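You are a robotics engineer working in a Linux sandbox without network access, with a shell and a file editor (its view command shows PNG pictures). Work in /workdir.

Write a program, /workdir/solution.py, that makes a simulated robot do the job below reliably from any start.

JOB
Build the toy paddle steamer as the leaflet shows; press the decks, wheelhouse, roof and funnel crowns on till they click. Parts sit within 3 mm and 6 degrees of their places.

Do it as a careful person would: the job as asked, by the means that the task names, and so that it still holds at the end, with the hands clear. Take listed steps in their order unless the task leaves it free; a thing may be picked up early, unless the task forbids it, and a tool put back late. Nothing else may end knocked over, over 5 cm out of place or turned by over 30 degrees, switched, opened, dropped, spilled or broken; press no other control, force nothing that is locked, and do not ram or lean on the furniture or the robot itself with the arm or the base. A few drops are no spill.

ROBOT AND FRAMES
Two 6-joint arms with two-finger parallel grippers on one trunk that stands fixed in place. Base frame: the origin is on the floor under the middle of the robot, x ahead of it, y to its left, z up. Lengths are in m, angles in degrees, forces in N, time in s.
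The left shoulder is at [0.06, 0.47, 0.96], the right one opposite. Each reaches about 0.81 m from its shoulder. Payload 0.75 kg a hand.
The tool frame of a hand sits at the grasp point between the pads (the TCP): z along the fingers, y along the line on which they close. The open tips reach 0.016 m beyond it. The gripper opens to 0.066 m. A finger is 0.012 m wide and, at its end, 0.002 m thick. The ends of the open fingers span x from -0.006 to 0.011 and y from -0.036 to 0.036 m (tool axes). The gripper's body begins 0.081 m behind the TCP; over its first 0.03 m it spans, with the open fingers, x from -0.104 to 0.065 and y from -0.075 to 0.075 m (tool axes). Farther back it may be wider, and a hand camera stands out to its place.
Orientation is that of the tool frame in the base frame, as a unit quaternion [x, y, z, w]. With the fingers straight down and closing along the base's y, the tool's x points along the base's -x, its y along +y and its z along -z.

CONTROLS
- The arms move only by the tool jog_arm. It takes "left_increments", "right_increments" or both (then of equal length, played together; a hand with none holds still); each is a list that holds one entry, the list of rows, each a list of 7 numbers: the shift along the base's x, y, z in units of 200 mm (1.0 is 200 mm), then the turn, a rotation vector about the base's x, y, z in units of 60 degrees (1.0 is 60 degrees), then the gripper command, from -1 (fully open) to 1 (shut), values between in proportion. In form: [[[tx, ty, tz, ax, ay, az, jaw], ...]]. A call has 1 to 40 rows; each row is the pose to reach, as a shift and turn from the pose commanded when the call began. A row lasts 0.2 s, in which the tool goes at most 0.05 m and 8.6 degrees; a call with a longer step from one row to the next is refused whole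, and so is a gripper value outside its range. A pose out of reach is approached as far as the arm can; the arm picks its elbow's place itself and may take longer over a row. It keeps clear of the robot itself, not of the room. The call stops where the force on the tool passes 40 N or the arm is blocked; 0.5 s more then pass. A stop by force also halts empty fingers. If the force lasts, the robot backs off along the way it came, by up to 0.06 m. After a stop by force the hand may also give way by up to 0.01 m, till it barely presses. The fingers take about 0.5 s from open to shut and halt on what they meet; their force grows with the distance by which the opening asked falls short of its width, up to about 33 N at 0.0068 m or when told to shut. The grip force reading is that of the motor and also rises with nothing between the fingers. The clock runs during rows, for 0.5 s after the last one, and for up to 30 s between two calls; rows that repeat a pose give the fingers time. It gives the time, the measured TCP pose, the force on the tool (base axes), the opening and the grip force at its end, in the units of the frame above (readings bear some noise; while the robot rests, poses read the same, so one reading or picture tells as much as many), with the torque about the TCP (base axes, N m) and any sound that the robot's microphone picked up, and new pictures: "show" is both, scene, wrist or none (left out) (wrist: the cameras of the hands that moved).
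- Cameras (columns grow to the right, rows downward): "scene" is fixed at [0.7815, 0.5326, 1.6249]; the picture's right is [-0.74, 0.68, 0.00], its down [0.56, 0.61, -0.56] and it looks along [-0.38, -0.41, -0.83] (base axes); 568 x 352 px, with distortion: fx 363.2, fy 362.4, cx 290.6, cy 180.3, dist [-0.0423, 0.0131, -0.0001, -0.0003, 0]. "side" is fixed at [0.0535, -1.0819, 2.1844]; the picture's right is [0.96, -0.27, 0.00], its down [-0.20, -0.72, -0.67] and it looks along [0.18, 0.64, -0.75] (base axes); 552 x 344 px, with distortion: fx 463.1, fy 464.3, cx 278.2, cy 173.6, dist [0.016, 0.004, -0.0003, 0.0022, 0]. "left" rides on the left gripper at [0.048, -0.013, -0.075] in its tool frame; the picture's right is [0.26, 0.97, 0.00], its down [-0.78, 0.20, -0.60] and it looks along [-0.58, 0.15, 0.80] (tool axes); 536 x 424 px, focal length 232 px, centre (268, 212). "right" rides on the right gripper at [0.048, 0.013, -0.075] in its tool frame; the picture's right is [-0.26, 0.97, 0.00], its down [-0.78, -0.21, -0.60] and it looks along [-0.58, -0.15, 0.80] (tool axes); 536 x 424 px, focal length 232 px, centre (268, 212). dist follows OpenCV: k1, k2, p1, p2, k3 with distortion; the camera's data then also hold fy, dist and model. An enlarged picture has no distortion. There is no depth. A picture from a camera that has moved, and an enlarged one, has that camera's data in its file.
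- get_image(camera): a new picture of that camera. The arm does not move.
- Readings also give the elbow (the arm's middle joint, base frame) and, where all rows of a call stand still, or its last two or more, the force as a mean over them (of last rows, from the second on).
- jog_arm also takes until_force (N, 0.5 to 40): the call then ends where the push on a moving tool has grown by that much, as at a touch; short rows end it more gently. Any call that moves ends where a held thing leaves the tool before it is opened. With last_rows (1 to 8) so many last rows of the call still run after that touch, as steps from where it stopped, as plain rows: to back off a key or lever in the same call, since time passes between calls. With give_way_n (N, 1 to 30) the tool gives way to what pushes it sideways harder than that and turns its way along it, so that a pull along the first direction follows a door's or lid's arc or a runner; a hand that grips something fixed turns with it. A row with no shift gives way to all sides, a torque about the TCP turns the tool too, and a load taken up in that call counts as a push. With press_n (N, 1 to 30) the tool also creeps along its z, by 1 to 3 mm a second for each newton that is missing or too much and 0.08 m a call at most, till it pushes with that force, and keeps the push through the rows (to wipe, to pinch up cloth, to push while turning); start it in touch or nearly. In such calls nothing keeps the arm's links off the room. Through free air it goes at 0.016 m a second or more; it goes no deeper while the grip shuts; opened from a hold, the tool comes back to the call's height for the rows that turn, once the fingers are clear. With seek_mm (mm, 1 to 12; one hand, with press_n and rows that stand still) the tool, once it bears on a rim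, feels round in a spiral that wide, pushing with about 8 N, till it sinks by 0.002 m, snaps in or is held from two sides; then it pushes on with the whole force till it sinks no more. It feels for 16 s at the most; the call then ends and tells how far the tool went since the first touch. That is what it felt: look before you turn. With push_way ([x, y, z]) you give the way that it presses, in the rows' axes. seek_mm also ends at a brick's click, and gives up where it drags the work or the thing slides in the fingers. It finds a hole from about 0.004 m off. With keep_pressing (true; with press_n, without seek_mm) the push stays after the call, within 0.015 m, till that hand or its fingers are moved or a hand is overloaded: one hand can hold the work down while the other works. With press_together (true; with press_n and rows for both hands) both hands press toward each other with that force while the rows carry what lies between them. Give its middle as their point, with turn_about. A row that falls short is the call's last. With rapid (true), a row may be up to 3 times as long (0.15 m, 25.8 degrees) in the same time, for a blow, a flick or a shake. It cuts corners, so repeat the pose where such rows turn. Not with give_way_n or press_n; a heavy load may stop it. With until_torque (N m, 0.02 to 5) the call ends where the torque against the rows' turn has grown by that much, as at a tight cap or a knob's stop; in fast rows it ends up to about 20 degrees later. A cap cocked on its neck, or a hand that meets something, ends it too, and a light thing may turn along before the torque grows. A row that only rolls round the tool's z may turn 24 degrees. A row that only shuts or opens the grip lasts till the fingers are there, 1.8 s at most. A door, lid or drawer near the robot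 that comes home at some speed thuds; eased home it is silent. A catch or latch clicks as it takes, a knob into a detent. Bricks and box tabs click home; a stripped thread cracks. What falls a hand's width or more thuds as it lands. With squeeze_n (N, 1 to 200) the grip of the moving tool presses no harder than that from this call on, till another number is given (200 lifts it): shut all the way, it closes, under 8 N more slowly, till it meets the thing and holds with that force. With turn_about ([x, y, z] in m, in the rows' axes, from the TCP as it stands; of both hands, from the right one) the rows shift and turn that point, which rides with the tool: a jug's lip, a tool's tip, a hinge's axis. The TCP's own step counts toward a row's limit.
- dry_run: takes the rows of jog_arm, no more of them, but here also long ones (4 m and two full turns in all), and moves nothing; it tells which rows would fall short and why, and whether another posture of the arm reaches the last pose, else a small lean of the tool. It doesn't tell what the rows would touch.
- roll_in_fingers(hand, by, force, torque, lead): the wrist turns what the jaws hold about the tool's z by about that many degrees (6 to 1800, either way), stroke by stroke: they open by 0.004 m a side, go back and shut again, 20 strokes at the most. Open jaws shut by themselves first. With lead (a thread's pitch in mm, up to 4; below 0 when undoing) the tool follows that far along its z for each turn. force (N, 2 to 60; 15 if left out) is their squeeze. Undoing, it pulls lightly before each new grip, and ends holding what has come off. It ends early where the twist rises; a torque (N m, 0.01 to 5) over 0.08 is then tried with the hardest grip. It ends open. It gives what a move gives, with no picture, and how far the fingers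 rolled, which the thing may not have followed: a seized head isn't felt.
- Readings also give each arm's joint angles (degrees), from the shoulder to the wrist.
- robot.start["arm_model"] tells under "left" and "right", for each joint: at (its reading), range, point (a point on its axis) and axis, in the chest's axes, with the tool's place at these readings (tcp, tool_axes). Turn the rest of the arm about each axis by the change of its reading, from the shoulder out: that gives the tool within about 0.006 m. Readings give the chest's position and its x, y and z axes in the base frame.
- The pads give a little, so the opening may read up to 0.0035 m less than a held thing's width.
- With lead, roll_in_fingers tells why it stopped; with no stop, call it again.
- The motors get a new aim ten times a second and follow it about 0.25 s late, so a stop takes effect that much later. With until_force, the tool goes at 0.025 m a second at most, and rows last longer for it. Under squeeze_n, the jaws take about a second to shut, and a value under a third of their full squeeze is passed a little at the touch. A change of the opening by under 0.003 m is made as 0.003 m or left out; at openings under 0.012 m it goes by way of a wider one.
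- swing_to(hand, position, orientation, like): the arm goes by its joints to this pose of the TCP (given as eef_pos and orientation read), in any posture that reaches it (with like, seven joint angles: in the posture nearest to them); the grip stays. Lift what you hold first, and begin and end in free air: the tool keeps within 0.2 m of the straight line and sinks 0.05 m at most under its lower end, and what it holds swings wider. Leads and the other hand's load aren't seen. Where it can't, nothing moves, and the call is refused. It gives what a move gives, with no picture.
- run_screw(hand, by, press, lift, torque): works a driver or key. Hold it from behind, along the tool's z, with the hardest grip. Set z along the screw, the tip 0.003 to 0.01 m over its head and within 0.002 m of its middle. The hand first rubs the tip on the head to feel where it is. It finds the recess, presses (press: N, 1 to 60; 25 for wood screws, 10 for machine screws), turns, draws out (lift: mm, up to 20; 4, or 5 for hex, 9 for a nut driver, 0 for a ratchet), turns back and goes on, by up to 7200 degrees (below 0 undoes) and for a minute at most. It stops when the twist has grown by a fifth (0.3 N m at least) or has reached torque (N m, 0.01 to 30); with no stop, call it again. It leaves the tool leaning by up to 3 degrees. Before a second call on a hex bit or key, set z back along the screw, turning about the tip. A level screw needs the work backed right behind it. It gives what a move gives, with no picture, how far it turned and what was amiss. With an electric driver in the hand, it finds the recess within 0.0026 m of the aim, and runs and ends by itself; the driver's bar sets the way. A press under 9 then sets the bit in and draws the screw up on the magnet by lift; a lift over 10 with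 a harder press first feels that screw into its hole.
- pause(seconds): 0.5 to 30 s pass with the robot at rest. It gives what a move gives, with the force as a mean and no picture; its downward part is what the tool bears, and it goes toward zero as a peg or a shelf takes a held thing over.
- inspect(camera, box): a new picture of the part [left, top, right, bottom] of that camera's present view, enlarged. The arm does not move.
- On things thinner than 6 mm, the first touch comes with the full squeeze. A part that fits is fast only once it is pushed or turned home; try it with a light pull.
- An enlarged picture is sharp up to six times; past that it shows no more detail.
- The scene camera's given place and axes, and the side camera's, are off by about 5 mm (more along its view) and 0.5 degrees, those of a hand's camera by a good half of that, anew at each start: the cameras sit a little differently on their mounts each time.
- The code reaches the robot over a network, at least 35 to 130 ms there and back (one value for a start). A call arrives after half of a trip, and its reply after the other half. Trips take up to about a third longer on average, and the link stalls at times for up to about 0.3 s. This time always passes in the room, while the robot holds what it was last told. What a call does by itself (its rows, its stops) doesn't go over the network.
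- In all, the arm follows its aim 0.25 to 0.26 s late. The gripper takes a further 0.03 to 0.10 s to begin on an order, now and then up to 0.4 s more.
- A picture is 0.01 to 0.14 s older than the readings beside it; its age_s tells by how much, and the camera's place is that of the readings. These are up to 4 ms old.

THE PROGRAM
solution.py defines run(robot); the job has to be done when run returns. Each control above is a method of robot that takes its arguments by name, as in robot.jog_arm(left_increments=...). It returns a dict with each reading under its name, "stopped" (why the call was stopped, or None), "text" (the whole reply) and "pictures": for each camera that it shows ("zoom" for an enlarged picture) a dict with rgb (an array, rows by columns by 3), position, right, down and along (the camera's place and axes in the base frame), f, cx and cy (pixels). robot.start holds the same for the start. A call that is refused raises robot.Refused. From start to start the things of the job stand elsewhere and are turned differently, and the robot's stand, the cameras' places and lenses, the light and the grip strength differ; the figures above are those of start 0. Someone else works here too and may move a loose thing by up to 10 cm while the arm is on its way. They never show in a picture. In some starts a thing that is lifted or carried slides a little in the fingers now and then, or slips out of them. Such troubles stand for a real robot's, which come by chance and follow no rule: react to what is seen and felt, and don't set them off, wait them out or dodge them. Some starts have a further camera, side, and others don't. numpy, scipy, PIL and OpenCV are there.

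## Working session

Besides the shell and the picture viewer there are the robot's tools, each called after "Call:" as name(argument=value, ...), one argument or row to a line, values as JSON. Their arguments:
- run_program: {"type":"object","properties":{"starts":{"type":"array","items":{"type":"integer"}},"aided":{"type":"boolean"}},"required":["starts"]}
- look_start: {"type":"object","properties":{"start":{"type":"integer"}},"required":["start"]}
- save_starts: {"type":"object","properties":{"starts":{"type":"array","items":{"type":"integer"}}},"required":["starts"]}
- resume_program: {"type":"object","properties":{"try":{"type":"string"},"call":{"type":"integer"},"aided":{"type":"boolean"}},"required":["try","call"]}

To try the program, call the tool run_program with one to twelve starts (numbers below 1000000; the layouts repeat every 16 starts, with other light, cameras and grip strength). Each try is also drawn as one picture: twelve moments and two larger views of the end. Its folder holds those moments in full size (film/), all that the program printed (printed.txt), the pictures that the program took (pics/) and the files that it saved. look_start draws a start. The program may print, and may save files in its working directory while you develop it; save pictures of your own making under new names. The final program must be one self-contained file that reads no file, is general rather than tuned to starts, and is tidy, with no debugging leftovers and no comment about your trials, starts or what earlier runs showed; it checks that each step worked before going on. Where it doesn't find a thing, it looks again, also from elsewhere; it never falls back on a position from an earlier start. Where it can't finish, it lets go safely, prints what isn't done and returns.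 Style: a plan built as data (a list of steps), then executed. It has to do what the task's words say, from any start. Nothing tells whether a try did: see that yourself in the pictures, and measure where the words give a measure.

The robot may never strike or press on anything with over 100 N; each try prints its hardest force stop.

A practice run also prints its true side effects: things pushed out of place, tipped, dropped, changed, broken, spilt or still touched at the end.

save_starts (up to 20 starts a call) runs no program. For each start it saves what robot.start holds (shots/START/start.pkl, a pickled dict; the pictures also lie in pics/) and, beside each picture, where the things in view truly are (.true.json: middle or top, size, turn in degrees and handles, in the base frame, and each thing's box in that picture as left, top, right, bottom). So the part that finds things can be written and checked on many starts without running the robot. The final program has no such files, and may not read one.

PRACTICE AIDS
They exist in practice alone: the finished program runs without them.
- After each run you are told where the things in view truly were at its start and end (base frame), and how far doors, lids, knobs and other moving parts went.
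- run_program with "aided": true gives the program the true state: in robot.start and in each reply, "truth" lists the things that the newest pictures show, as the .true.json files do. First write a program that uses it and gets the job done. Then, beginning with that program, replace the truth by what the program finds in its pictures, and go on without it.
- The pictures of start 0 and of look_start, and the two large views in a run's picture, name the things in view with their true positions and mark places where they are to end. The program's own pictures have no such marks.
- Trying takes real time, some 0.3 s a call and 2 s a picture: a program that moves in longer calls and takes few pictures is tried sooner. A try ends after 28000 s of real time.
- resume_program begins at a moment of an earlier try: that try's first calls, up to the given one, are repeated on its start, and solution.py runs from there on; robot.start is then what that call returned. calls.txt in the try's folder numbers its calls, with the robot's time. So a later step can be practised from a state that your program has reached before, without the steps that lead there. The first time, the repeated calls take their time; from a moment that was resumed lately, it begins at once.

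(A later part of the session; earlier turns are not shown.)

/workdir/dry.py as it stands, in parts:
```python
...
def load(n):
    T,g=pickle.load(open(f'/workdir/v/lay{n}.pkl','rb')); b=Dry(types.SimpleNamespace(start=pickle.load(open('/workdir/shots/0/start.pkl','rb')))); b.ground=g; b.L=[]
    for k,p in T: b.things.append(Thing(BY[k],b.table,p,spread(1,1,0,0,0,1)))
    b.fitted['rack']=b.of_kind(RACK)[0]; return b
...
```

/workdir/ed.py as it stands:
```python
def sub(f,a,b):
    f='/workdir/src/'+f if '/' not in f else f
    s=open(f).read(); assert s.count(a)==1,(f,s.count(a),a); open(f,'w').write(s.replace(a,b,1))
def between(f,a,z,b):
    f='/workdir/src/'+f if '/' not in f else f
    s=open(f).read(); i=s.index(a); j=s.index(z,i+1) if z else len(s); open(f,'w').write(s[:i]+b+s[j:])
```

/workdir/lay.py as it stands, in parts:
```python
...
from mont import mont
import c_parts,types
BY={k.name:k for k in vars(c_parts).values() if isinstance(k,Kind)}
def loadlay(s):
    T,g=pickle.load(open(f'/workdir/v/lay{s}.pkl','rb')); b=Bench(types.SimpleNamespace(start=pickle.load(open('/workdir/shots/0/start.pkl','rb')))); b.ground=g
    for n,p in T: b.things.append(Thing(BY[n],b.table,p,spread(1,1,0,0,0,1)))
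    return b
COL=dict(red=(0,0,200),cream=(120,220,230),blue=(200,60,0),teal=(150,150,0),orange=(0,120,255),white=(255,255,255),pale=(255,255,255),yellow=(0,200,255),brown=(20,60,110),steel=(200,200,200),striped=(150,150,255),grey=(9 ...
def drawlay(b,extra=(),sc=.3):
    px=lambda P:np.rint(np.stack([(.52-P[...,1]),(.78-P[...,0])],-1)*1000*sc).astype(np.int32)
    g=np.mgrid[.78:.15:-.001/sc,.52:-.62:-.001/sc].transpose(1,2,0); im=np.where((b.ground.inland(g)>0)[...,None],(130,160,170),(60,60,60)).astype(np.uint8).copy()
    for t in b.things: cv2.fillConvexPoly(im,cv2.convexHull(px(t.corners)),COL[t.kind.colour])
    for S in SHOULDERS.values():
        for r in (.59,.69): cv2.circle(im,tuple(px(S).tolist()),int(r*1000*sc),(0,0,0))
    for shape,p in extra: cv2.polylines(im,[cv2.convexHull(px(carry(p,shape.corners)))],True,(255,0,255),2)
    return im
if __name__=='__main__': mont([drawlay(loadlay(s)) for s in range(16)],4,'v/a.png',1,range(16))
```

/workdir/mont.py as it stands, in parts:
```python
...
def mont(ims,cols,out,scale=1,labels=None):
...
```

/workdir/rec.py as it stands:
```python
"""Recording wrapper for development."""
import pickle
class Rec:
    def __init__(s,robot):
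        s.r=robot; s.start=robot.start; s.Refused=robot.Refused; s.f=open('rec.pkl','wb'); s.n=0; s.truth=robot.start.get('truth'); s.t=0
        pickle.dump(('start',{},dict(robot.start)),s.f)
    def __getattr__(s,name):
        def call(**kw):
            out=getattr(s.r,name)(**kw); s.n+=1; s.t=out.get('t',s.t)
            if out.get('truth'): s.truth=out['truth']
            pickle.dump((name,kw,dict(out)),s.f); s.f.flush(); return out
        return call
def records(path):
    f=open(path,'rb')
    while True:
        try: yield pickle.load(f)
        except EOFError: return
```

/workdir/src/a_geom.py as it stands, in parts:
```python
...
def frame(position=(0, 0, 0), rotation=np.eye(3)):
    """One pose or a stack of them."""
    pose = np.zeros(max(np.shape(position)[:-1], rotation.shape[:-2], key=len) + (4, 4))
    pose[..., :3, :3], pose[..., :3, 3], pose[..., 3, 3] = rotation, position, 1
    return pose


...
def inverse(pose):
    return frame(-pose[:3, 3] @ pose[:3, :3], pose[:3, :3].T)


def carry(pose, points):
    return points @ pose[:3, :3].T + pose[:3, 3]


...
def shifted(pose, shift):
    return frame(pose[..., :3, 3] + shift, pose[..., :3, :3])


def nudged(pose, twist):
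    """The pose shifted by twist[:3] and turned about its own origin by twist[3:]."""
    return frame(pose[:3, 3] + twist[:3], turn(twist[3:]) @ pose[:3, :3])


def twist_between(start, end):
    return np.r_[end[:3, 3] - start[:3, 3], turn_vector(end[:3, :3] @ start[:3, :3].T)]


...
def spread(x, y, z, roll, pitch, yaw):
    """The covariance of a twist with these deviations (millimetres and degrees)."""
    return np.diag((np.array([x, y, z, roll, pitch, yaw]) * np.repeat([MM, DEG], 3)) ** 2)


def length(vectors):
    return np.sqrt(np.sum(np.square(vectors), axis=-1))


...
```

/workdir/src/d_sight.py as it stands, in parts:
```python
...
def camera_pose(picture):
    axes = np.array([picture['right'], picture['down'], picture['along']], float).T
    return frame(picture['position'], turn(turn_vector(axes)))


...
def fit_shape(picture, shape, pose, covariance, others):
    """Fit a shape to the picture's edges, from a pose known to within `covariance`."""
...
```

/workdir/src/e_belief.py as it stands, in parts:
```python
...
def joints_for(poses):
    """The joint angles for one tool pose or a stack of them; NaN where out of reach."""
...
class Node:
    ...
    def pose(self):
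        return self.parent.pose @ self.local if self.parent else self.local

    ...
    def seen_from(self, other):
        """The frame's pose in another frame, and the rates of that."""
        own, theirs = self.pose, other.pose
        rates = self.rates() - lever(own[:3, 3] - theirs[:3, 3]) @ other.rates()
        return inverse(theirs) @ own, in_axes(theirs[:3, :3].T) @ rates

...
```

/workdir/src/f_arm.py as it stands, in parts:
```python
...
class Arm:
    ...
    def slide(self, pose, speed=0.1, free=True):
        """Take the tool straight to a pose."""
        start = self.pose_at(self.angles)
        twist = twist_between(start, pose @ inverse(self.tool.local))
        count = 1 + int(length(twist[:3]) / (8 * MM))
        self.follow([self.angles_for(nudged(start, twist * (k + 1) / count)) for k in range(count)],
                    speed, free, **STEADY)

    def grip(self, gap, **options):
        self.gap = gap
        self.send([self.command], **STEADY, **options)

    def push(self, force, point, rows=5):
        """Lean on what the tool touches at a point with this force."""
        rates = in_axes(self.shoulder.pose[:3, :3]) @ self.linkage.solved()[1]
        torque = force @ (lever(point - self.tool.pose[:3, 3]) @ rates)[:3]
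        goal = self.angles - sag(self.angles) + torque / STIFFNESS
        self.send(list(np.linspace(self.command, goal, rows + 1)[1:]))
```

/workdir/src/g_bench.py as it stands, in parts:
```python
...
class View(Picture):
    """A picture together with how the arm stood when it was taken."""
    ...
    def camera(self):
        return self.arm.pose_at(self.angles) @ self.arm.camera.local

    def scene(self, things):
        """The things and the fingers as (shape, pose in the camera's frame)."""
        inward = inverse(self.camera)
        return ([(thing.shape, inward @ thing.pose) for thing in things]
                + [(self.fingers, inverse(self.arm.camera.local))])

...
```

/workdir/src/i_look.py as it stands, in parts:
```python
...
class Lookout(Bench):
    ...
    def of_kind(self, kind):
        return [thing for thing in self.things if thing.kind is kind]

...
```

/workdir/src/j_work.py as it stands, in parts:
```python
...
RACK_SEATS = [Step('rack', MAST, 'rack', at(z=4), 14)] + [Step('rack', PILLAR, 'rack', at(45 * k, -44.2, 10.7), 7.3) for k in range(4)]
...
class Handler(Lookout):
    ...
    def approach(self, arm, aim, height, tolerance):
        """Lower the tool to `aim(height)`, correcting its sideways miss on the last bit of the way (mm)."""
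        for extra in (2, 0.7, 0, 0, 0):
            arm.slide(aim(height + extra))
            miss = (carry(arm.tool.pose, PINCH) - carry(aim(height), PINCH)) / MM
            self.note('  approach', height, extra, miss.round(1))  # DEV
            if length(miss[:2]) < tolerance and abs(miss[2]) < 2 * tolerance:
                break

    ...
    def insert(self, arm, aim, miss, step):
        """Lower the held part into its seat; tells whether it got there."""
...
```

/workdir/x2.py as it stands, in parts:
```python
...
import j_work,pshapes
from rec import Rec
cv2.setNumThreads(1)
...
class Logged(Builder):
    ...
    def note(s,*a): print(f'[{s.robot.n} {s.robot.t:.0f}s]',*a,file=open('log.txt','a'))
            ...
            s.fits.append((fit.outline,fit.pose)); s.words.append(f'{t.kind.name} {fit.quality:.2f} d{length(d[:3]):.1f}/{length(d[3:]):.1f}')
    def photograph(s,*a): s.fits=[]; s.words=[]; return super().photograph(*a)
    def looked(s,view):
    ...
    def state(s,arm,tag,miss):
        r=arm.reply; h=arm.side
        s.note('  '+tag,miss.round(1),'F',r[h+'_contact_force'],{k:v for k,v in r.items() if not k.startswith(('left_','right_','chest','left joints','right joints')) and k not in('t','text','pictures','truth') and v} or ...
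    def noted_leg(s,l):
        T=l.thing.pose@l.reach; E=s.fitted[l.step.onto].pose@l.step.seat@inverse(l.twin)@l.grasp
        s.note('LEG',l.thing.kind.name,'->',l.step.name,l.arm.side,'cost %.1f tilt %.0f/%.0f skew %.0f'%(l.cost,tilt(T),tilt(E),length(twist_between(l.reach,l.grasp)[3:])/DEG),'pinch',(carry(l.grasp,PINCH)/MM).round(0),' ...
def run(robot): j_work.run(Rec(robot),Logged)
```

Call:
run_program(
  starts=[23],
)

```text
start 23: the program ran to its end; ended at 167 s after 164 calls; force stops 0; side effects: none; picture: runs/028_start23/film.png
truly, at the start (base frame, m): boat hull middle [0.467, 0.041, 0.755], turned -91.0 degrees; ballast bar middle [0.54, 0.149, 0.738], turned 88.0 degrees; clockwork motor middle [0.31, 0.111, 0.741], turned -151.0 degrees; paddle wheel middle [0.37, -0.023, 0.755], turned -74.0 degrees; deck pillar middle [0.421, 0.4, 0.751], turned -17.0 degrees; deck pillar middle [0.395, 0.156, 0.751], turned -79.0 degrees; deck pillar middle [0.255, 0.369, 0.751], turned 18.0 degrees; deck pillar middle [0.554, 0.07, 0.751], turned 136.0 degrees; boat funnel middle [0.363, 0.045, 0.753], turned 171.0 degrees; boat funnel middle [0.555, 0.006, 0.753], turned 166.0 degrees; boat saloon middle [0.442, 0.327, 0.744], turned -88.0 degrees; boat mast middle [0.372, 0.383, 0.782], turned -90.0 degrees; boat flag middle [0.294, 0.368, 0.74], turned 72.0 degrees; life ring middle [0.373, 0.253, 0.76], turned -90.0 degrees; main deck middle [0.514, 0.385, 0.739], turned 98.0 degrees; funnel crown middle [0.553, -0.428, 0.737], turned -112.0 degrees
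truly, at the end (base frame, m): boat hull middle [0.382, 0.031, 0.755], turned -140.0 degrees; ballast bar middle [0.54, 0.149, 0.738], turned 88.0 degrees; clockwork motor middle [0.425, 0.067, 0.747], turned 40.0 degrees; paddle wheel middle [0.526, 0.237, 0.755], turned 72.0 degrees; deck pillar middle [0.421, 0.4, 0.751], turned -17.0 degrees; deck pillar middle [0.395, 0.156, 0.751], turned -79.0 degrees; deck pillar middle [0.255, 0.369, 0.751], turned 18.0 degrees; boat funnel middle [0.446, 0.237, 0.753], turned 107.0 degrees; boat funnel middle [0.555, 0.006, 0.753], turned 166.0 degrees; boat saloon middle [0.442, 0.327, 0.744], turned -88.0 degrees; boat mast middle [0.372, 0.383, 0.782], turned -90.0 degrees; boat flag middle [0.294, 0.368, 0.74], turned 72.0 degrees; life ring middle [0.373, 0.253, 0.76], turned -90.0 degrees; main deck middle [0.514, 0.385, 0.739], turned 98.0 degrees; funnel crown middle [0.553, -0.428, 0.737], turned -112.0 degrees; funnel crown middle [0.356, -0.297, 0.737], turned -151.0 degrees
Stopped: no recovery yet. Not done: motor, ballast, main deck, paddle wheel, saloon, aft port pillar, aft starboard pillar, forward port pillar, forward starboard pillar, upper deck, aft funnel, forward funnel, wheelhouse, aft crown, forward crown, roof, mast, life ring, flag
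```

```bash
cd /workdir && cut -c1-170 runs/028_start23/log.txt
```

```text
[66 41s] adopt hull 0 least 0.35 [0.66 0.7  0.64 0.77 0.69 0.62 0.7  0.82] [0.468 0.044 0.731] [-0. -0.  1.]
[66 41s] adopt main deck 0 least 0.35 [0.49 0.66 0.56 0.63 0.56 0.52 0.5  0.63] [0.515 0.389 0.731] [ 0. -0.  1.]
[66 41s] adopt main deck 180 least 0.57 [0.39 0.58 0.45 0.47 0.52 0.44 0.44 0.5 ] [0.515 0.384 0.731] [-0.  0.  1.]
[66 41s] adopt paddle wheel 0 least 0.35 [0.68 0.63 0.75 0.43 0.32 0.71] [ 0.372 -0.022  0.753] [0.92 0.39 0.01]
[66 41s] adopt upper deck 0 least 0.35 [0.55 0.58 0.54 0.54 0.48 0.52 0.55 0.48] [ 0.519 -0.192  0.732] [0. 0. 1.]
[66 41s] adopt upper deck 180 least 0.56 [0.61 0.66 0.63 0.62 0.57 0.6  0.62 0.43] [ 0.519 -0.191  0.732] [-0. -0.  1.]
[66 41s] adopt roof 0 least 0.35 [0.8  0.73 0.74 0.72 0.57 0.78] [ 0.353 -0.147  0.731] [-0.  0.  1.]
[66 41s] adopt funnel 0 least 0.35 [0.82 0.8  0.84 0.45 0.53 0.68 0.53 0.45] [0.558 0.008 0.731] [0. 0. 1.]
[66 41s] adopt funnel 0 least 0.35 [0.75 0.7  0.71] [0.365 0.046 0.731] [-0.  0.  1.]
[66 41s] adopt mast 0 least 0.35 [0.82 0.72 0.71 0.6  0.49] [0.373 0.387 0.733] [0.   0.01 1.  ]
[66 41s] adopt life ring 0 least 0.35 [0.57 0.6  0.55 0.56 0.59 0.6 ] [0.374 0.255 0.756] [0.02 0.   1.  ]
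[66 41s] adopt saloon 0 least 0.35 [0.72 0.95 0.88 0.78 0.81 0.93 0.79] [0.443 0.33  0.73 ] [ 0. -0.  1.]
[66 41s] adopt wheelhouse 0 least 0.35 [0.84 0.87 0.68 0.83 0.58 0.44 0.83 0.35] [ 0.431 -0.225  0.73 ] [0. 0. 1.]
[66 41s] adopt ballast 0 least 0.35 [0.94 0.9  0.88 0.9  0.75 0.89 0.83 0.9 ] [0.541 0.152 0.729] [ 0. -0.  1.]
[66 41s] adopt motor 0 least 0.35 [0.96 0.97 0.8  0.99 0.94 0.95] [0.311 0.113 0.73 ] [ 0. -0.  1.]
[66 41s] adopt pillar 0 least 0.35 [0.86 0.86] [0.256 0.371 0.73 ] [0. 0. 1.]
[66 41s] adopt pillar 0 least 0.35 [0.89 0.88 0.9 ] [0.396 0.158 0.729] [0. 0. 1.]
[66 41s] adopt pillar 0 least 0.35 [0.91 0.87 0.71 0.69 0.68 0.69 0.61 0.59] [0.556 0.072 0.729] [ 0. -0.  1.]
[66 41s] adopt pillar 0 least 0.35 [0.89 0.72 0.71 0.74 0.89 0.85] [0.422 0.403 0.729] [ 0. -0.  1.]
[66 41s] adopt crown 0 least 0.35 [0.85 0.84 0.86 0.82 0.53 0.72] [ 0.36  -0.297  0.729] [-0. -0.  1.]
[66 41s] adopt crown 0 least 0.35 [0.86 0.57 0.48 0.53 0.34] [ 0.558 -0.429  0.729] [-0. -0.  1.]
[66 41s] adopt flag 0 least 0.35 [0.78 0.84 0.73 0.85] [0.299 0.383 0.73 ] [ 0.01 -0.01  1.  ]
[66 41s] stock [] 0.7282701470530151
[66 41s] LEG funnel -> table left cost 7.2 tilt 5/5 skew 0 pinch [ 0. -0. 30.] spare [16. 16.] [0.37 0.05] [0.45 0.24] real 57
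[68 62s]   look funnel 0.87 d1.1/0.2
[69 63s]   approach 21.001414548242774 2 [ 1.4 -0.9  3.4]
[70 64s]   approach 21.001414548242774 0.7 [-0.7  0.5  0.3]
[71 64s]   look funnel 0.88 d0.3/0.1
[73 66s]   approach 0 2 [1.2 0.3 2.2]
[74 67s]   approach 0 0.7 [0.  1.4 0.6]
[75 68s]   approach 0 0 [ 0.1 -1.  -0.5]
[76 69s]   approach 0 0 [-0.1  0.1 -2.1]
[77 70s]   approach 0 0 [-0.3  0.4 -2.2]
[78 70s]   look funnel 0.84 d0.1/0.1
[79 71s] grip 17.6 19.0
[81 72s]   look funnel 0.81 d0.2/0.3
[81 72s] inhand [-0.5  0.2 -2.4 -0.   0.7 -0. ]
[83 77s]   approach 11 2 [-1.5 -0.8 -1.9]
[84 77s]   look funnel 0.74 d0.1/0.1
[85 78s]   approach 5 2 [0.1 0.3 0.8]
[86 78s]   look funnel 0.73 d0.1/0.1
[87 79s]   approach 1.5 2 [0.6 0.  1.8]
[87 79s] mouth [ 0.6  0.1  3.3  0.1 -0.1  0. ]
[88 81s]   down 0.0 [-0.2 -0.5  1.1 -0.   0.2 -0.1] F [-1.1, -0.1, 4.6] 
[91 83s]   look funnel 0.85 d1.0/0.1
[91 83s] PLACED table funnel q 0.85 [-0.3 -0.7  0.   0.   0.   0.1]
[91 83s] LEG paddle wheel -> table left cost 9.6 tilt 8/7 skew 0 pinch [ 9. -4.  0.] spare [16. 16.] [ 0.37 -0.02] [0.53 0.23] real 87
[93 87s]   look paddle wheel 0.85 d0.8/0.6
[94 88s]   approach 23.651816438756907 2 [ 1.1 -0.4  2.4]
[95 88s]   look paddle wheel 0.88 d0.3/0.1
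[97 90s]   approach 0 2 [ 0.4 -0.4  3. ]
[98 91s]   approach 0 0.7 [ 0.1 -0.1  1.1]
[99 91s]   look paddle wheel 0.84 d0.3/0.1
[100 93s] grip 47.9 49.4
[102 94s]   look paddle wheel 0.88 d0.2/0.2
[102 94s] inhand [-0.1 -0.5 -0.1 -0.1 -0.1 -0.3]
[104 102s]   approach 11 2 [ 0.7 -0.6  3.1]
[105 102s]   look paddle wheel 0.88 d0.0/0.1
[106 103s]   approach 5 2 [ 0.6 -0.2  2.4]
[107 103s]   look paddle wheel 0.87 d0.0/0.1
[108 104s]   approach 1.5 2 [0.2 0.1 2.8]
[108 104s] mouth [ 0.2  0.1  4.3 -0.2  0.   0.2]
[109 105s]   down 0.0 [ 0.  -0.2  0.3 -0.2 -0.   0.2] F [1.4, -0.4, 0.2] 
[112 107s]   look paddle wheel 0.87 d0.5/0.2
[112 107s] PLACED table paddle wheel q 0.87 [-0.   0.4  0.  -0.   0.   0.2]
[112 107s] LEG hull -> hull left cost 5.8 tilt 5/5 skew 0 pinch [ 10. -31.  19.] spare [16. 16.] [0.44 0.03] [0.36 0.05] real 112
[114 115s]   look hull 0.71 d1.4/0.2
[115 116s]   approach 35.94169396980717 2 [ 0.9 -0.   3.1]
[116 117s]   approach 35.94169396980717 0.7 [0.2 0.2 1.3]
[117 117s]   look hull 0.72 d0.3/0.2
[119 119s]   approach 0 2 [-0.3  0.1  1.2]
[120 119s]   look hull 0.65 d0.4/0.1
[121 120s] grip 9.4 10.0
[123 122s]   look hull 0.66 d1.0/0.5
[123 122s] inhand [-0.3 -0.1  0.4 -0.1  0.1 -0.5]
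[125 126s]   approach 11 2 [-0.4  1.9  2.5]
[126 126s]   look hull 0.70 d0.1/0.3
[127 127s]   approach 5 2 [ 0.7 -1.2  3.4]
[128 128s]   approach 5 0.7 [-1.1  0.4  0.8]
[129 129s]   approach 5 0 [0.2 0.2 0.6]
[130 129s]   look hull 0.70 d0.1/0.1
[131 130s]   approach 1.5 2 [ 0.7 -0.3  2.1]
[131 130s] mouth [ 0.8 -0.4  3.8 -0.3 -0.2  0.1]
[132 131s]   down 0.0 [-0.2  0.6  0.9 -0.   0.   0. ] F [-3.5, 3.6, 0.0] 
[135 133s]   look hull 0.74 d1.1/0.3
[135 133s] PLACED hull hull q 0.74 [-0.2  0.8  0.   0.  -0.  -0.2]
[135 133s] LEG motor -> motor left cost 7.9 tilt 5/5 skew 0 pinch [ 0.  0. 12.] spare [16. 10.] [0.31 0.11] [0.43 0.07] real 136
[137 136s]   look motor 0.99 d0.5/0.1
[138 137s]   approach 15.004256949023846 2 [0.  0.1 1.3]
[139 137s]   look motor 1.00 d0.2/0.0
[141 139s]   approach 0 2 [ 0.5 -0.3  2.1]
[142 140s]   approach 0 0.7 [-0.5  0.4 -0.1]
[143 140s]   look motor 1.00 d0.2/0.1
[144 141s] grip 20.9 22.0
[146 142s]   look motor 0.97 d0.6/0.3
[146 142s] inhand [-0.1  0.1 -0.4 -0.3 -0.   0.1]
[148 150s]   look hull 0.74 d0.4/0.1; motor 0.91 d0.1/0.4
[149 151s]   approach 19 2 [-0.4 -0.5  2. ]
[150 151s] JUMP hull 0.76>0.69
[150 151s]   look hull 0.76 d1.1/0.2; motor 0.96 d0.2/0.1
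[151 152s]   approach 13 2 [-0.4 -0.9  1.7]
[152 152s] JUMP hull 0.68>0.60
[152 152s]   look hull 0.68 d1.3/0.1; motor 0.95 d0.1/0.0
[153 154s]   approach 9.5 2 [-0.1  0.5  2.4]
[154 155s]   approach 9.5 0.7 [0.6 0.  1. ]
[155 156s]   approach 9.5 0 [ 0.   0.2 -0.1]
[155 156s] mouth [-0.1 -0.2  9.4 -0.1 -0.1 -0.3]
[156 157s]   down 7.1 [-0.   0.5  7.6  0.3  0.1 -0.2] F [0.5, -0.1, 0.4] 
[157 158s]   down 4.8 [-0.3 -0.7  4.6 -0.2  0.1 -0. ] F [-3.4, 4.0, 2.3] 
[158 159s]   down 2.4 [-0.1  0.5  4.1  0.1 -0.   0. ] F [-1.3, -0.8, 2.1] 
[159 160s]   down 0.0 [-0.1  0.6  2.2  0.2 -0.1  0. ] F [-0.4, 0.4, 2.8] 
[160 161s]   push 3 [-0.6 -0.6  2.1 -0.3 -0.   0.3] F [-2.0, 3.0, 0.7] 
[163 163s]   look hull 0.75 d1.1/0.1; motor 0.99 d2.4/0.4
[163 163s] PLACED motor motor q 0.99 [ 0.1 -0.   2.4 -0.2 -0.3  0.3]
[163 163s] MISHAP the motor is not in its seat
```

```bash
cd /workdir && python - <<'EOF'
from ed import *
sub('/workdir/x2.py','def run(robot): j_work.run(Rec(robot),Logged)','''import c_parts
CONST=[k for k in vars(c_parts).values() if isinstance(k,Kind)]+PLAN+list(SHAPES.values())+RACK_SEATS
def dump(b,path):
    class P(pickle.Pickler):
        def persistent_id(s,o):
            if o is b.robot: return 'robot'
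            if o is b.ground and o is not None: return 'ground'
            if o is b.fits: return 'list'
            if isinstance(o,(Kind,Step,Shape)): return next((i for i,c in enumerate(CONST) if c is o),None)
    d=os.path.dirname(path); os.makedirs(d,exist_ok=True)
    if getattr(dump,'g',0) is not b.ground: pickle.dump(b.ground,open(d+'/ground.pkl','wb')); dump.g=b.ground
    P(open(path,'wb')).dump(b)
def undump(path,robot):
    class Q(pickle.Unpickler):
        def persistent_load(s,i): return robot if i=='robot' else [] if i=='list' else pickle.load(open(os.path.dirname(path)+'/ground.pkl','rb')) if i=='ground' else CONST[i]
    return Q(open(path,'rb')).load()
def run(robot): j_work.run(Rec(robot),Logged)
def resume(robot,folder,n):
    r=Rec(robot); r.start=next(records(f'/workdir/runs/{folder}/rec.pkl'))[2]; r.n=n; b=undump(f'/workdir/runs/{folder}/s/L{n}.pkl',r)
    b.take_stock=lambda:None; b.t0=time.time()
    if 'hull' in b.fitted: b.site_hull=lambda:None
    j_work.run(r,lambda r:b)
class Play:
    """Gives back recorded replies."""
    class End(Exception): pass
    def __init__(s,folder): s.it=records(f'/workdir/runs/{folder}/rec.pkl'); s.start=next(s.it)[2]; s.n=0; s.t=0
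    def __getattr__(s,name):
        def call(**kw):
            r=next(s.it,None)
            if not r or r[0]!=name: raise Play.End(s.n)
            s.n+=1; s.t=r[2].get('t',s.t); return r[2]
        return call''')
sub('/workdir/x2.py','from rec import Rec','from rec import Rec,records')
sub('/workdir/x2.py',"s.fits=[]; s.words=[]; return super().photograph(*a)","s.fits=[]; s.words=[]; dump(s,f's/{s.robot.n+1}.pkl'); return super().photograph(*a)")
sub('/workdir/x2.py',"        T=l.thing.pose@l.reach;","        if hasattr(s.robot,'n'): dump(s,f's/L{s.robot.n}.pkl')\n        T=l.thing.pose@l.reach;")
sub('j_work.py',"self.note('  approach', height, extra","self.note('  approach', round(height), extra")
EOF
mkdir -p rp && cd rp && rm -f log.txt && python - <<'EOF'
import sys; sys.path.insert(0,'/workdir')
from x2 import *
try: j_work.run(Play('028_start23'),Logged)
except Play.End as e: print('end',e)
last=None; D=[]
for i,(n,kw,r) in enumerate(records('/workdir/runs/028_start23/rec.pkl')):
    if n=='start': st=r
    if n=='jog_arm': last=r
    elif n in('get_image','inspect'):
        h=kw['camera']; T=lambda r:frame(r[h+'_eef_pos'],Rotation.from_quat(r[h+'_orientation']).as_matrix())
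        d=twist_between(T(last)@inverse(T(st))@camera_pose(st['pictures'][h]),camera_pose(list(r['pictures'].values())[0]))/U; D.append('%d:%.1f/%.2f'%(i,length(d[:3]),length(d[3:])))
print(*D); print(r.keys())
EOF
tail -3 log.txt
```

```text
Stopped: no recovery yet. Not done: motor, ballast, main deck, paddle wheel, saloon, aft port pillar, aft starboard pillar, forward port pillar, forward starboard pillar, upper deck, aft funnel, forward funnel, wheelhouse, aft crown, forward crown, roof, mast, life ring, flag
3:0.5/0.14 4:0.5/0.14 5:0.5/0.14 7:0.5/0.05 8:0.5/0.05 9:0.5/0.05 11:0.6/0.10 12:0.6/0.10 13:0.6/0.10 15:0.5/0.13 16:0.5/0.12 17:0.6/0.11 19:0.4/0.15 20:0.4/0.15 21:0.4/0.15 23:0.5/0.06 24:0.5/0.06 25:0.5/0.06 27:0.3/0.12 28:0.3/0.12 29:0.3/0.12 31:0.3/0.22 32:0.3/0.22 33:0.3/0.22 36:0.5/0.06 37:0.5/0.07 38:0.6/0.07 40:0.2/0.08 41:0.1/0.08 42:0.1/0.08 44:0.5/0.22 45:0.6/0.23 46:0.6/0.24 48:0.4/0.04 49:0.4/0.04 50:0.4/0.04 52:0.4/0.09 53:0.3/0.09 54:0.3/0.09 56:0.5/0.06 57:0.4/0.06 58:0.4/0.05 60:0.3/0.09 61:0.3/0.09 62:0.3/0.09 64:0.6/0.10 65:0.6/0.10 66:0.6/0.10 68:0.5/0.06 71:0.4/0.09 78:0.4/0.07 81:0.5/0.12 84:0.3/0.03 86:0.5/0.10 91:0.5/0.11 93:0.4/0.11 95:0.4/0.05 99:0.5/0.12 102:0.5/0.15 105:0.3/0.13 107:0.1/0.02 112:0.4/0.13 114:0.5/0.06 117:0.5/0.09 120:0.5/0.08 123:0.3/0.08 126:0.4/0.15 130:0.5/0.08 135:0.4/0.11 137:0.3/0.05 139:0.2/0.05 143:0.3/0.04 146:0.3/0.11 148:0.5/0.07 150:0.2/0.12 152:1.4/0.32 163:0.7/0.15
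dict_keys(['stopped', 'text', 't', 'left_eef_pos', 'left_orientation', 'left_contact_force', 'left_moment', 'left_opening', 'left_grasp_force', 'left_joint angles', 'left_elbow', 'right_eef_pos', 'right_orientation', 'right_contact_force', 'right_moment', 'right_opening', 'right_grasp_force', 'right_joint angles', 'right_elbow', "left joints allow a turn about the tool's z of", 'chest position', 'chest axes', 'pictures'])
[163 163s]   look hull 0.75 d1.1/0.1; motor 0.99 d2.4/0.4
[163 163s] PLACED motor motor q 0.99 [ 0.1 -0.   2.4 -0.2 -0.3  0.3]
[163 163s] MISHAP the motor is not in its seat
```

```bash
cd /workdir/rp && python - <<'EOF'
import sys; sys.path.insert(0,'/workdir')
from x2 import *
R=list(records('/workdir/runs/028_start23/rec.pkl')); h='left'
T=lambda r:frame(r[h+'_eef_pos'],Rotation.from_quat(r[h+'_orientation']).as_matrix())
M0=inverse(T(R[0][2]))@camera_pose(R[0][2]['pictures'][h])
for i in [0]+list(range(145,154))+[162,163]:
    n,kw,r=R[i]; p=r['pictures'].get(h) or r['pictures'].get('zoom')
    print(i,n,r['t'],r[h+'_eef_pos'],r[h+'_orientation'],*((p['position'],p.get('age_s'),(twist_between(M0,inverse(T(r))@camera_pose(p))/U).round(2)) if p else ()))
print(p['right'])
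for i in (114,120,135,137,143,148,150,152,163):
    pl=Play('028_start23'); pl.it=iter(R[i:]); pl.n=i-1; b=undump(f's/{i}.pkl',pl); arm=b.arms[0]; p=list(R[i][2]['pictures'].values())[0]; v=View(p,b.wood[arm],arm)
    for k in (HULL,MOTOR):
        t=b.of_kind(k)[0]; P=t.seen_from(arm.camera)[0]; f=fit_shape(v,t.shape,P,spread(3,3,3,1,1,1),v.scene(o for o in b.things if o is not t))
        if f: print(i,k.name,'%.2f'%f.quality,(twist_between(t.pose,arm.camera.pose@f.pose)/U).round(1),'floor %.1f'%(b.floor/MM))
print(arm.linkage.offsets/DEG,b.belief.mean[arm.camera.slot]/U,b.belief.mean[arm.shoulder.slot]/U)
EOF
```

```text
0 start 0.0 [0.3466, 0.2336, 0.9736] [0.002, 1.0, 0.007, -0.008] [0.301 0.22  1.048] 0.041 [0. 0. 0. 0. 0. 0.]
145 jog_arm 142.4 [0.3073, 0.1092, 0.7854] [0.968, 0.246, -0.043, 0.015]Traceback (most recent call last):
  File "<stdin>", line 8, in <module>
KeyError: 't'
```

```bash
cd /workdir/rp && cat > a.py <<'EOF'
import sys; sys.path.insert(0,'/workdir')
from x2 import *
R=list(records('/workdir/runs/028_start23/rec.pkl')); h='left'
T=lambda r:frame(r[h+'_eef_pos'],Rotation.from_quat(r[h+'_orientation']).as_matrix())
M0=inverse(T(R[0][2]))@camera_pose(R[0][2]['pictures'][h])
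for i in [0]+list(range(145,154))+[162,163]:
    n,kw,r=R[i]; p=r['pictures'].get(h) or r['pictures'].get('zoom')
    if 't' in r: last=r; print(i,n,r['t'],r[h+'_eef_pos'],r[h+'_orientation'],r[h+'_joint angles'])
    if p: print(i,p['position'].tolist(),p.get('age_s'),(twist_between(M0,inverse(T(last))@camera_pose(p))/U).round(2))
print(p['right'].tolist(),r.keys(),r['text'])
for i in (114,120,135,137,143,148,150,152,163):
    pl=Play('028_start23'); pl.it=iter(R[i:]); pl.n=i-1; b=undump(f's/{i}.pkl',pl); arm=b.arms[0]; p=list(R[i][2]['pictures'].values())[0]; v=View(p,b.wood[arm],arm)
    for k in (HULL,MOTOR):
        t=b.of_kind(k)[0]; P=t.seen_from(arm.camera)[0]; f=fit_shape(v,t.shape,P,spread(3,3,3,1,1,1),v.scene(o for o in b.things if o is not t))
        if f: print(i,k.name,'%.2f'%f.quality,(twist_between(t.pose,arm.camera.pose@f.pose)/U).round(1),'floor %.1f'%(b.floor/MM))
print(arm.linkage.offsets/DEG,b.belief.mean[arm.camera.slot]/U,b.belief.mean[arm.shoulder.slot]/U)
EOF
python a.py
```

```text
0 start 0.0 [0.3466, 0.2336, 0.9736] [0.002, 1.0, 0.007, -0.008] [39.5, 5.2, 0.0, 100.2, 0.0, 75.8, 39.3]
0 [0.3006, 0.2202, 1.0482] 0.041 [0. 0. 0. 0. 0. 0.]
145 jog_arm 142.4 [0.3073, 0.1092, 0.7854] [0.968, 0.246, -0.043, 0.015] [53.2, 32.5, 0.0, 98.5, 6.8, 49.5, -102.8]
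146 [0.3482, 0.1462, 0.8545] 0.048 [-0.02  0.13  0.26 -0.1   0.01  0.05]
147 jog_arm 150.1 [0.4254, 0.0685, 0.8094] [-0.326, 0.944, 0.014, 0.038] [49.4, 48.0, 0.0, 63.2, -4.9, 68.9, 89.3]
148 [0.3919, 0.026, 0.8791] 0.049 [-0.37 -0.11  0.29 -0.06  0.02  0.03]
149 jog_arm 151.4 [0.4258, 0.0668, 0.7823] [-0.33, 0.943, 0.016, 0.04] [49.6, 50.8, 0.0, 63.2, -5.3, 66.1, 90.2]
150 [0.3919, 0.0236, 0.8519] 0.044 [0.12 0.18 0.05 0.01 0.08 0.08]
151 jog_arm 152.5 [0.4267, 0.0673, 0.7757] [-0.328, 0.944, 0.014, 0.041] [49.5, 51.4, 0.0, 63.5, -5.5, 65.1, 90.1]
152 [0.3925, 0.0252, 0.8443] 0.037 [-0.34  0.69  1.12 -0.29 -0.01  0.14]
153 jog_arm 153.7 [0.4267, 0.0674, 0.7731] [-0.33, 0.943, 0.017, 0.038] [49.4, 51.9, 0.0, 62.9, -5.2, 65.5, 90.2]
162 jog_arm 163.1 [0.4254, 0.0686, 0.786] [-0.335, 0.941, 0.02, 0.037] [49.4, 50.5, 0.0, 63.0, -5.2, 67.1, 90.6]
163 [0.3928, 0.0249, 0.8551] 0.026 [-0.19  0.2   0.62  0.06 -0.02  0.14]
[-0.8073, 0.5901, -0.0101] dict_keys(['stopped', 'text', '3.23 times; it has an f, cx and cy of its own', 'pictures']) 3.23 times; it has an f, cx and cy of its own
114 hull 0.76 [-1.6 -0.5  0.6  0.7  0.2  0.1] floor 728.8
120 hull 0.67 [-0.5  0.2  0.1  0.1  0.1  0.2] floor 728.9
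135 hull 0.75 [-0.2  1.4  0.6  0.6 -0.1 -0.1] floor 729.0
135 motor 0.98 [-0.2  0.5  0.8  0.6  0.3  0. ] floor 729.0
137 motor 0.99 [ 0.2  0.   0.6 -0.1 -0.1 -0.1] floor 729.0
143 motor 1.00 [-0.1 -0.2  0.  -0.1  0.  -0.1] floor 729.2
148 hull 0.75 [-0.1  0.3  0.5 -0.1  0.1 -0.2] floor 729.1
148 motor 0.91 [-0.3 -0.3  0.2 -0.3  0.6  0.3] floor 729.1
150 hull 0.79 [ 0.5  0.1 -0.7  0.6 -1.   0.1] floor 729.1
150 motor 0.94 [-0.2 -0.2  0.4 -0.   0.1 -0. ] floor 729.1
152 hull 0.75 [-0.3 -1.1 -0.2  0.4 -1.1 -0. ] floor 729.1
152 motor 0.95 [-0.1 -0.1  0.1 -0.1  0.  -0. ] floor 729.1
163 hull 0.75 [-0.1  1.  -0.2  0.4 -0.7  0.1] floor 729.1
163 motor 0.99 [-0.4  1.   2.7 -0.1  0.3  0.3] floor 729.1
[ 0.089 -0.078 -0.23   0.316  0.334 -1.32 ] [ 2.197  1.179  1.978 -0.025 -0.429 -0.218] [ 0.533  1.491 -1.227  0.059  0.069  0.   ]
```

```bash
cd /workdir/rp && cat > a.py <<'EOF'
import sys; sys.path.insert(0,'/workdir')
from x2 import *
R=list(records('/workdir/runs/028_start23/rec.pkl')); h='left'
T=lambda r:frame(r[h+'_eef_pos'],Rotation.from_quat(r[h+'_orientation']).as_matrix())
I=[i for i in range(2,len(R)) if R[i][1].get('camera')==h and R[i-1][0]=='jog_arm']
C=[camera_pose(list(R[i][2]['pictures'].values())[0]) for i in I]; M0=inverse(T(R[0][2]))@camera_pose(R[0][2]['pictures'][h])
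M=nudged(M0,np.mean([twist_between(M0,inverse(T(R[i-1][2]))@c) for i,c in zip(I,C)],0)); print(twist_between(M0,M)/U,M[:3,3]/MM, M[:3,:3].tolist())
for i,c in zip(I,C):
    prev=[r for r in R[:i-1] if 't' in r[2]][-1][2]; r=R[i-1][2]
    J=lambda P:joints_for(shifted(P,-SHOULDERS[h]))/DEG
    print(i,'gw' if 'give_way_n' in R[i-1][1] else '  ',(twist_between(T(r),c@inverse(M))/U)[:3].round(1),(J(c@inverse(M))-J(T(r))).round(2),(J(T(r))-J(T(prev))).round(1))
EOF
python a.py
```

```text
[-0.154  0.169  0.259  0.006  0.011  0.061] [ 46.984 -12.377 -73.778] [[0.25459235821421156, -0.7760692333925725, -0.5769742421637138], [0.96704837856073, 0.20456408537562124, 0.15156176462914286], [0.00040578564614784745, -0.596548472427766, 0.8025769467048681]]
36    [-0.1  0.1 -0.3] [ 0.02  0.03  0.03 -0.02 -0.02 -0.05] [-10.8   0.5   8.4   0.1  -8.6 -10.8]
40    [-0.2  0.   0.4] [-0.03 -0.07  0.01  0.    0.02 -0.02] [-25.2  18.9 -20.5  -0.    1.5 -25.3]
44    [0.  0.1 0.3] [ 0.05  0.04 -0.12 -0.12  0.15  0.16] [ -8.3  28.  -40.7   0.1  12.2  -8.2]
48    [-0.1 -0.1 -0.2] [-0.01  0.01  0.   -0.02  0.   -0.06] [10.9  5.8 -8.2  8.5 -9.9  9.2]
52    [-0.2  0.2  0. ] [ 0.   -0.05  0.08  0.02 -0.02  0.03] [18.6 -3.5  5.8 -5.7  1.  19.4]
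56    [-0.1  0.2 -0.1] [ 0.03  0.01  0.   -0.02  0.03 -0.  ] [16.9 -9.9 15.7 -2.7  3.7 17.7]
60    [ 0.1 -0.1  0.1] [-0.   -0.   -0.02 -0.04 -0.01  0.03] [ 20.2 -27.9  36.1  -0.5  -8.7  20.4]
64    [0.1 0.3 0.1] [ 0.06  0.03 -0.05 -0.02  0.09  0.07] [-36.4  13.2 -15.4   0.1   3.  -36.4]
68    [-0.2 -0.4  0.1] [-0.04  0.02 -0.04 -0.01 -0.02 -0.05] [-23.7  33.9 -26.3  -0.8 -13.5  19.1]
71 gw [ 0. -0.  0.] [ 0.02  0.01 -0.03 -0.06  0.02  0.06] [-0.2  0.4 -0.2  0.2  0.6 -0.2]
78 gw [-0. -0. -0.] [ 0.01 -0.    0.   -0.03 -0.01  0.03] [ 0.  -0.1  0.1 -0.  -0.1  0. ]
81 gw [-0.4 -0.  -0.3] [-0.03  0.04 -0.02 -0.01  0.05 -0.01] [ 0.  -2.4 -0.2  0.3  3.  -0. ]
84 gw [0.2 0.1 0.1] [ 0.02  0.01 -0.04  0.02  0.04 -0.08] [-0.2  2.5  0.3 -0.5 -2.3  0.8]
86 gw [ 0.  -0.3  0.2] [-0.    0.02 -0.09 -0.07  0.11  0.04] [ 0.2  0.6 -0.3  0.1 -0.2 -0.1]
91 gw [0.3 0.2 0.2] [ 0.05  0.04 -0.11 -0.02  0.13  0.08] [-0.  -2.5 -0.4  0.1  3.3 -0.3]
93    [-0.  -0.2  0.1] [ 0.02 -0.01 -0.01 -0.11 -0.01  0.04] [-27.7  15.  -34.9   3.3  11.3 -77.2]
95 gw [-0.1 -0.2  0.2] [-0.02  0.04 -0.11  0.    0.11 -0.1 ] [ 0.   2.6 -0.6  0.4 -1.2  0. ]
99 gw [-0.1 -0.3 -0.1] [-0.01  0.02 -0.01 -0.07 -0.05  0.06] [-0.1  0.   0.3  0.2 -0.4 -0.2]
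102 gw [0.1 0.1 0.1] [ 0.04  0.01 -0.04 -0.1   0.06  0.14] [-0.  -1.6 -0.8  0.   3.3 -0.1]
105 gw [ 0.1 -0.2 -0.1] [-0.01  0.02 -0.03 -0.01 -0.03  0.05] [ 0.1  2.   0.6 -0.4 -2.6 -0. ]
107 gw [ 0.1 -0.1  0.2] [-0.    0.01 -0.07 -0.01  0.06 -0.04] [ 0.1  0.5  0.4  0.  -1.   0.1]
112 gw [-0.2  0.   0.1] [ 0.02 -0.05  0.09 -0.08 -0.06  0.07] [-0.  -2.1 -1.  -0.3  3.3  0.5]
114    [ 0.1  0.1 -0.1] [ 0.    0.01  0.01  0.04 -0.03 -0.04] [-18.1   6.5 -17.6 -11.7   5.2 149.9]
117 gw [-0.1 -0.1 -0.2] [ 0.01  0.04 -0.05 -0.06  0.03  0.04] [-0.  -0.   0.4 -0.  -0.4 -0. ]
120 gw [ 0.   0.  -0.2] [ 0.   -0.01  0.07  0.   -0.09  0.02] [-0.   2.6  0.8 -0.1 -3.4  0.2]
123 gw [-0.2  0.1 -0.1] [-0.01 -0.04  0.1   0.01 -0.06  0.  ] [-0.  -1.3 -0.7  0.   3.3 -0.3]
126 gw [-0.2 -0.1 -0. ] [ 0.01 -0.05  0.11 -0.1  -0.13  0.12] [-0.1  1.1  0.   0.5 -0.7 -0.4]
130 gw [-0.2 -0.1 -0. ] [-0.    0.01 -0.   -0.06  0.    0.03] [ 0.1  0.1 -0.2 -0.  -0.  -0.1]
135 gw [-0.1 -0.1  0.1] [-0.02 -0.06  0.08 -0.01 -0.1   0.02] [ 0.  -2.7 -0.8  0.2  3.3 -0.4]
137    [-0.2  0.   0.1] [ 0.   -0.01  0.01 -0.06  0.03 -0.01] [  0.4 -12.9  24.3  -1.3 -10.6  12.4]
139 gw [-0.   0.2  0.2] [-0.   -0.06  0.07  0.03 -0.04 -0.06] [ 0.1  3.   0.  -0.2 -2.2  0.5]
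143 gw [ 0.3  0.2 -0.1] [ 0.05  0.01 -0.02 -0.02  0.03 -0.03] [-0.1 -0.   0.6 -0.1 -0.9 -0.1]
146 gw [ 0.2 -0.   0. ] [ 0.02 -0.03  0.06 -0.03 -0.13  0.03] [-0.1 -3.4 -0.4  0.4  3.5 -0.9]
148    [ 0.3 -0.  -0. ] [ 0.02  0.09 -0.18 -0.01  0.15  0.  ] [   3.8   15.4  -35.2   11.8   19.2 -192.1]
150 gw [-0.3 -0.2  0.1] [-0.01 -0.01 -0.   -0.08  0.01  0.04] [-0.2  2.9 -0.1  0.4 -2.6 -1.1]
152 gw [-0.3  0.8 -0.8] [ 0.02  0.12 -0.07  0.02  0.25  0.09] [ 0.1  0.5  0.4  0.1 -1.2  0.2]
163 gw [ 0.2 -0.  -0.3] [ 0.    0.01  0.05  0.03 -0.12  0.06] [ 0.  -2.1 -0.5 -0.2  3.2  0.1]
```

```bash
cd /workdir && cat mont.py && cat > ims.py <<'EOF'
import sys,glob,cv2; from mont import mont
d=glob.glob(f'/workdir/runs/{sys.argv[1]}*')[-1] if sys.argv[1]!='rp' else '/workdir/rp'; N=sys.argv[2:]
mont([cv2.resize(cv2.imread(f'{d}/o/{n}.jpg'),(536,424),interpolation=cv2.INTER_AREA) for n in N],min(3,len(N)) if len(N)!=4 else 2,'/workdir/v/a.png',1,N)
EOF
python ims.py 028 152 163
```

```text
import sys,cv2,numpy as np
def mont(ims,cols,out,scale=1,labels=None):
    ims=[cv2.imread(i) if isinstance(i,str) else i for i in ims]
    if scale!=1: ims=[cv2.resize(i,None,fx=scale,fy=scale,interpolation=cv2.INTER_AREA if scale<1 else cv2.INTER_CUBIC) for i in ims]
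    h=max(i.shape[0] for i in ims);w=max(i.shape[1] for i in ims)
    rows=(len(ims)+cols-1)//cols
    M=np.zeros((rows*h,cols*w,3),np.uint8)
    for k,i in enumerate(ims):
        if i.ndim==2: i=cv2.cvtColor(i,cv2.COLOR_GRAY2BGR)
        M[k//cols*h:k//cols*h+i.shape[0],k%cols*w:k%cols*w+i.shape[1]]=i
        if labels: cv2.putText(M,str(labels[k]),(k%cols*w+3,k//cols*h+14),0,0.5,(0,255,255),1,cv2.LINE_AA)
    cv2.imwrite(out,M)
if __name__=='__main__':
    mont(sys.argv[4:],int(sys.argv[2]),sys.argv[1],float(sys.argv[3]),[a.split('/')[-1][:-4] for a in sys.argv[4:]])
```

View /workdir/v/a.png

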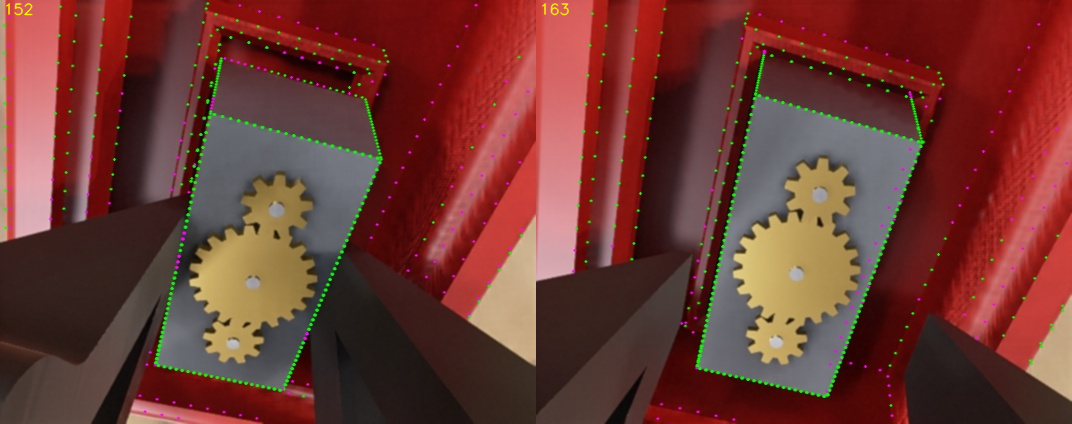

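```bash
cd /workdir && cat > solution.py <<'EOF'
import sys; sys.path.insert(0,'/workdir')
from x2 import *
def run(robot):
    r=Rec(robot); r.start=next(records('/workdir/runs/028_start23/rec.pkl'))[2]; b=undump('/workdir/rp/s/163.pkl',r); arm=b.arms[0]; t=b.of_kind(MOTOR)[0]
    def tr(): b.photograph(arm); b.note([(t['name'],t['centre'],t['size'],t['tilt']) for t in r.truth if 'hull' in t['name'] or 'motor' in t['name']])
    tr(); arm.slide(at(z=-25)@arm.tool.pose); arm.grip(0)
    for f in (5,10,20):
        arm.push(-f*Z,carry(arm.tool.pose,PINCH)); b.state(arm,f'push {f}',arm.tool.pose[:3,3]/MM); tr()
EOF
```

```text
(no output)
```

Call:
resume_program(
  try="028_start23",
  call=163,
  aided=true,
)

```text
start 23: the program ran to its end; ended at 170 s after 9 calls; force stops 0; side effects: boat motor is still touched; picture: runs/029_start23/film.png
truly, at the start (base frame, m): boat hull middle [0.467, 0.041, 0.755], turned -91.0 degrees; ballast bar middle [0.54, 0.149, 0.738], turned 88.0 degrees; clockwork motor middle [0.31, 0.111, 0.741], turned -151.0 degrees; paddle wheel middle [0.37, -0.023, 0.755], turned -74.0 degrees; deck pillar middle [0.421, 0.4, 0.751], turned -17.0 degrees; deck pillar middle [0.395, 0.156, 0.751], turned -79.0 degrees; deck pillar middle [0.255, 0.369, 0.751], turned 18.0 degrees; deck pillar middle [0.554, 0.07, 0.751], turned 136.0 degrees; boat funnel middle [0.363, 0.045, 0.753], turned 171.0 degrees; boat funnel middle [0.555, 0.006, 0.753], turned 166.0 degrees; boat saloon middle [0.442, 0.327, 0.744], turned -88.0 degrees; boat mast middle [0.372, 0.383, 0.782], turned -90.0 degrees; boat flag middle [0.294, 0.368, 0.74], turned 72.0 degrees; life ring middle [0.373, 0.253, 0.76], turned -90.0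 degrees; main deck middle [0.514, 0.385, 0.739], turned 98.0 degrees; funnel crown middle [0.553, -0.428, 0.737], turned -112.0 degrees
truly, at the end (base frame, m): boat hull middle [0.381, 0.032, 0.755], turned -140.0 degrees; ballast bar middle [0.54, 0.149, 0.738], turned 88.0 degrees; clockwork motor middle [0.424, 0.068, 0.745], turned 40.0 degrees; paddle wheel middle [0.526, 0.237, 0.755], turned 72.0 degrees; deck pillar middle [0.421, 0.4, 0.751], turned -17.0 degrees; deck pillar middle [0.395, 0.156, 0.751], turned -79.0 degrees; deck pillar middle [0.255, 0.369, 0.751], turned 18.0 degrees; deck pillar middle [0.554, 0.07, 0.751], turned 136.0 degrees; boat funnel middle [0.446, 0.237, 0.753], turned 107.0 degrees; boat funnel middle [0.555, 0.006, 0.753], turned 166.0 degrees; boat saloon middle [0.442, 0.327, 0.744], turned -88.0 degrees; boat mast middle [0.372, 0.383, 0.782], turned -90.0 degrees; boat flag middle [0.294, 0.368, 0.74], turned 72.0 degrees; life ring middle [0.373, 0.253, 0.76], turned -90.0 degrees; main deck middle [0.514, 0.385, 0.739], turned 98.0 degrees; funnel crown middle [0.553, -0.428, 0.737], turned -112.0 degrees
```

```bash
cd /workdir && cat runs/029*/log.txt
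```

```text
[1 0s] [('boat hull', [0.382, 0.031, 0.755], [0.28, 0.072, 0.048], 0), ('clockwork motor', [0.425, 0.067, 0.747], [0.044, 0.022, 0.02], 0)]
[4 167s]   push 5 [427.7  71.5 761.7] F [2.2, -0.6, 1.9] 
[5 167s] [('boat hull', [0.381, 0.032, 0.755], [0.28, 0.072, 0.048], 0), ('clockwork motor', [0.424, 0.068, 0.746], [0.044, 0.022, 0.02], 0)]
[6 169s]   push 10 [427.5  71.7 760.6] F [1.1, -0.2, 2.7] 
[7 169s] [('boat hull', [0.381, 0.032, 0.755], [0.28, 0.072, 0.048], 0), ('clockwork motor', [0.424, 0.068, 0.745], [0.044, 0.022, 0.02], 0)]
[8 170s]   push 20 [427.6  71.8 760.4] F [0.0, -0.4, 15.4] 
[9 170s] [('boat hull', [0.381, 0.032, 0.755], [0.28, 0.072, 0.048], 0), ('clockwork motor', [0.424, 0.068, 0.745], [0.044, 0.022, 0.02], 0)]
```

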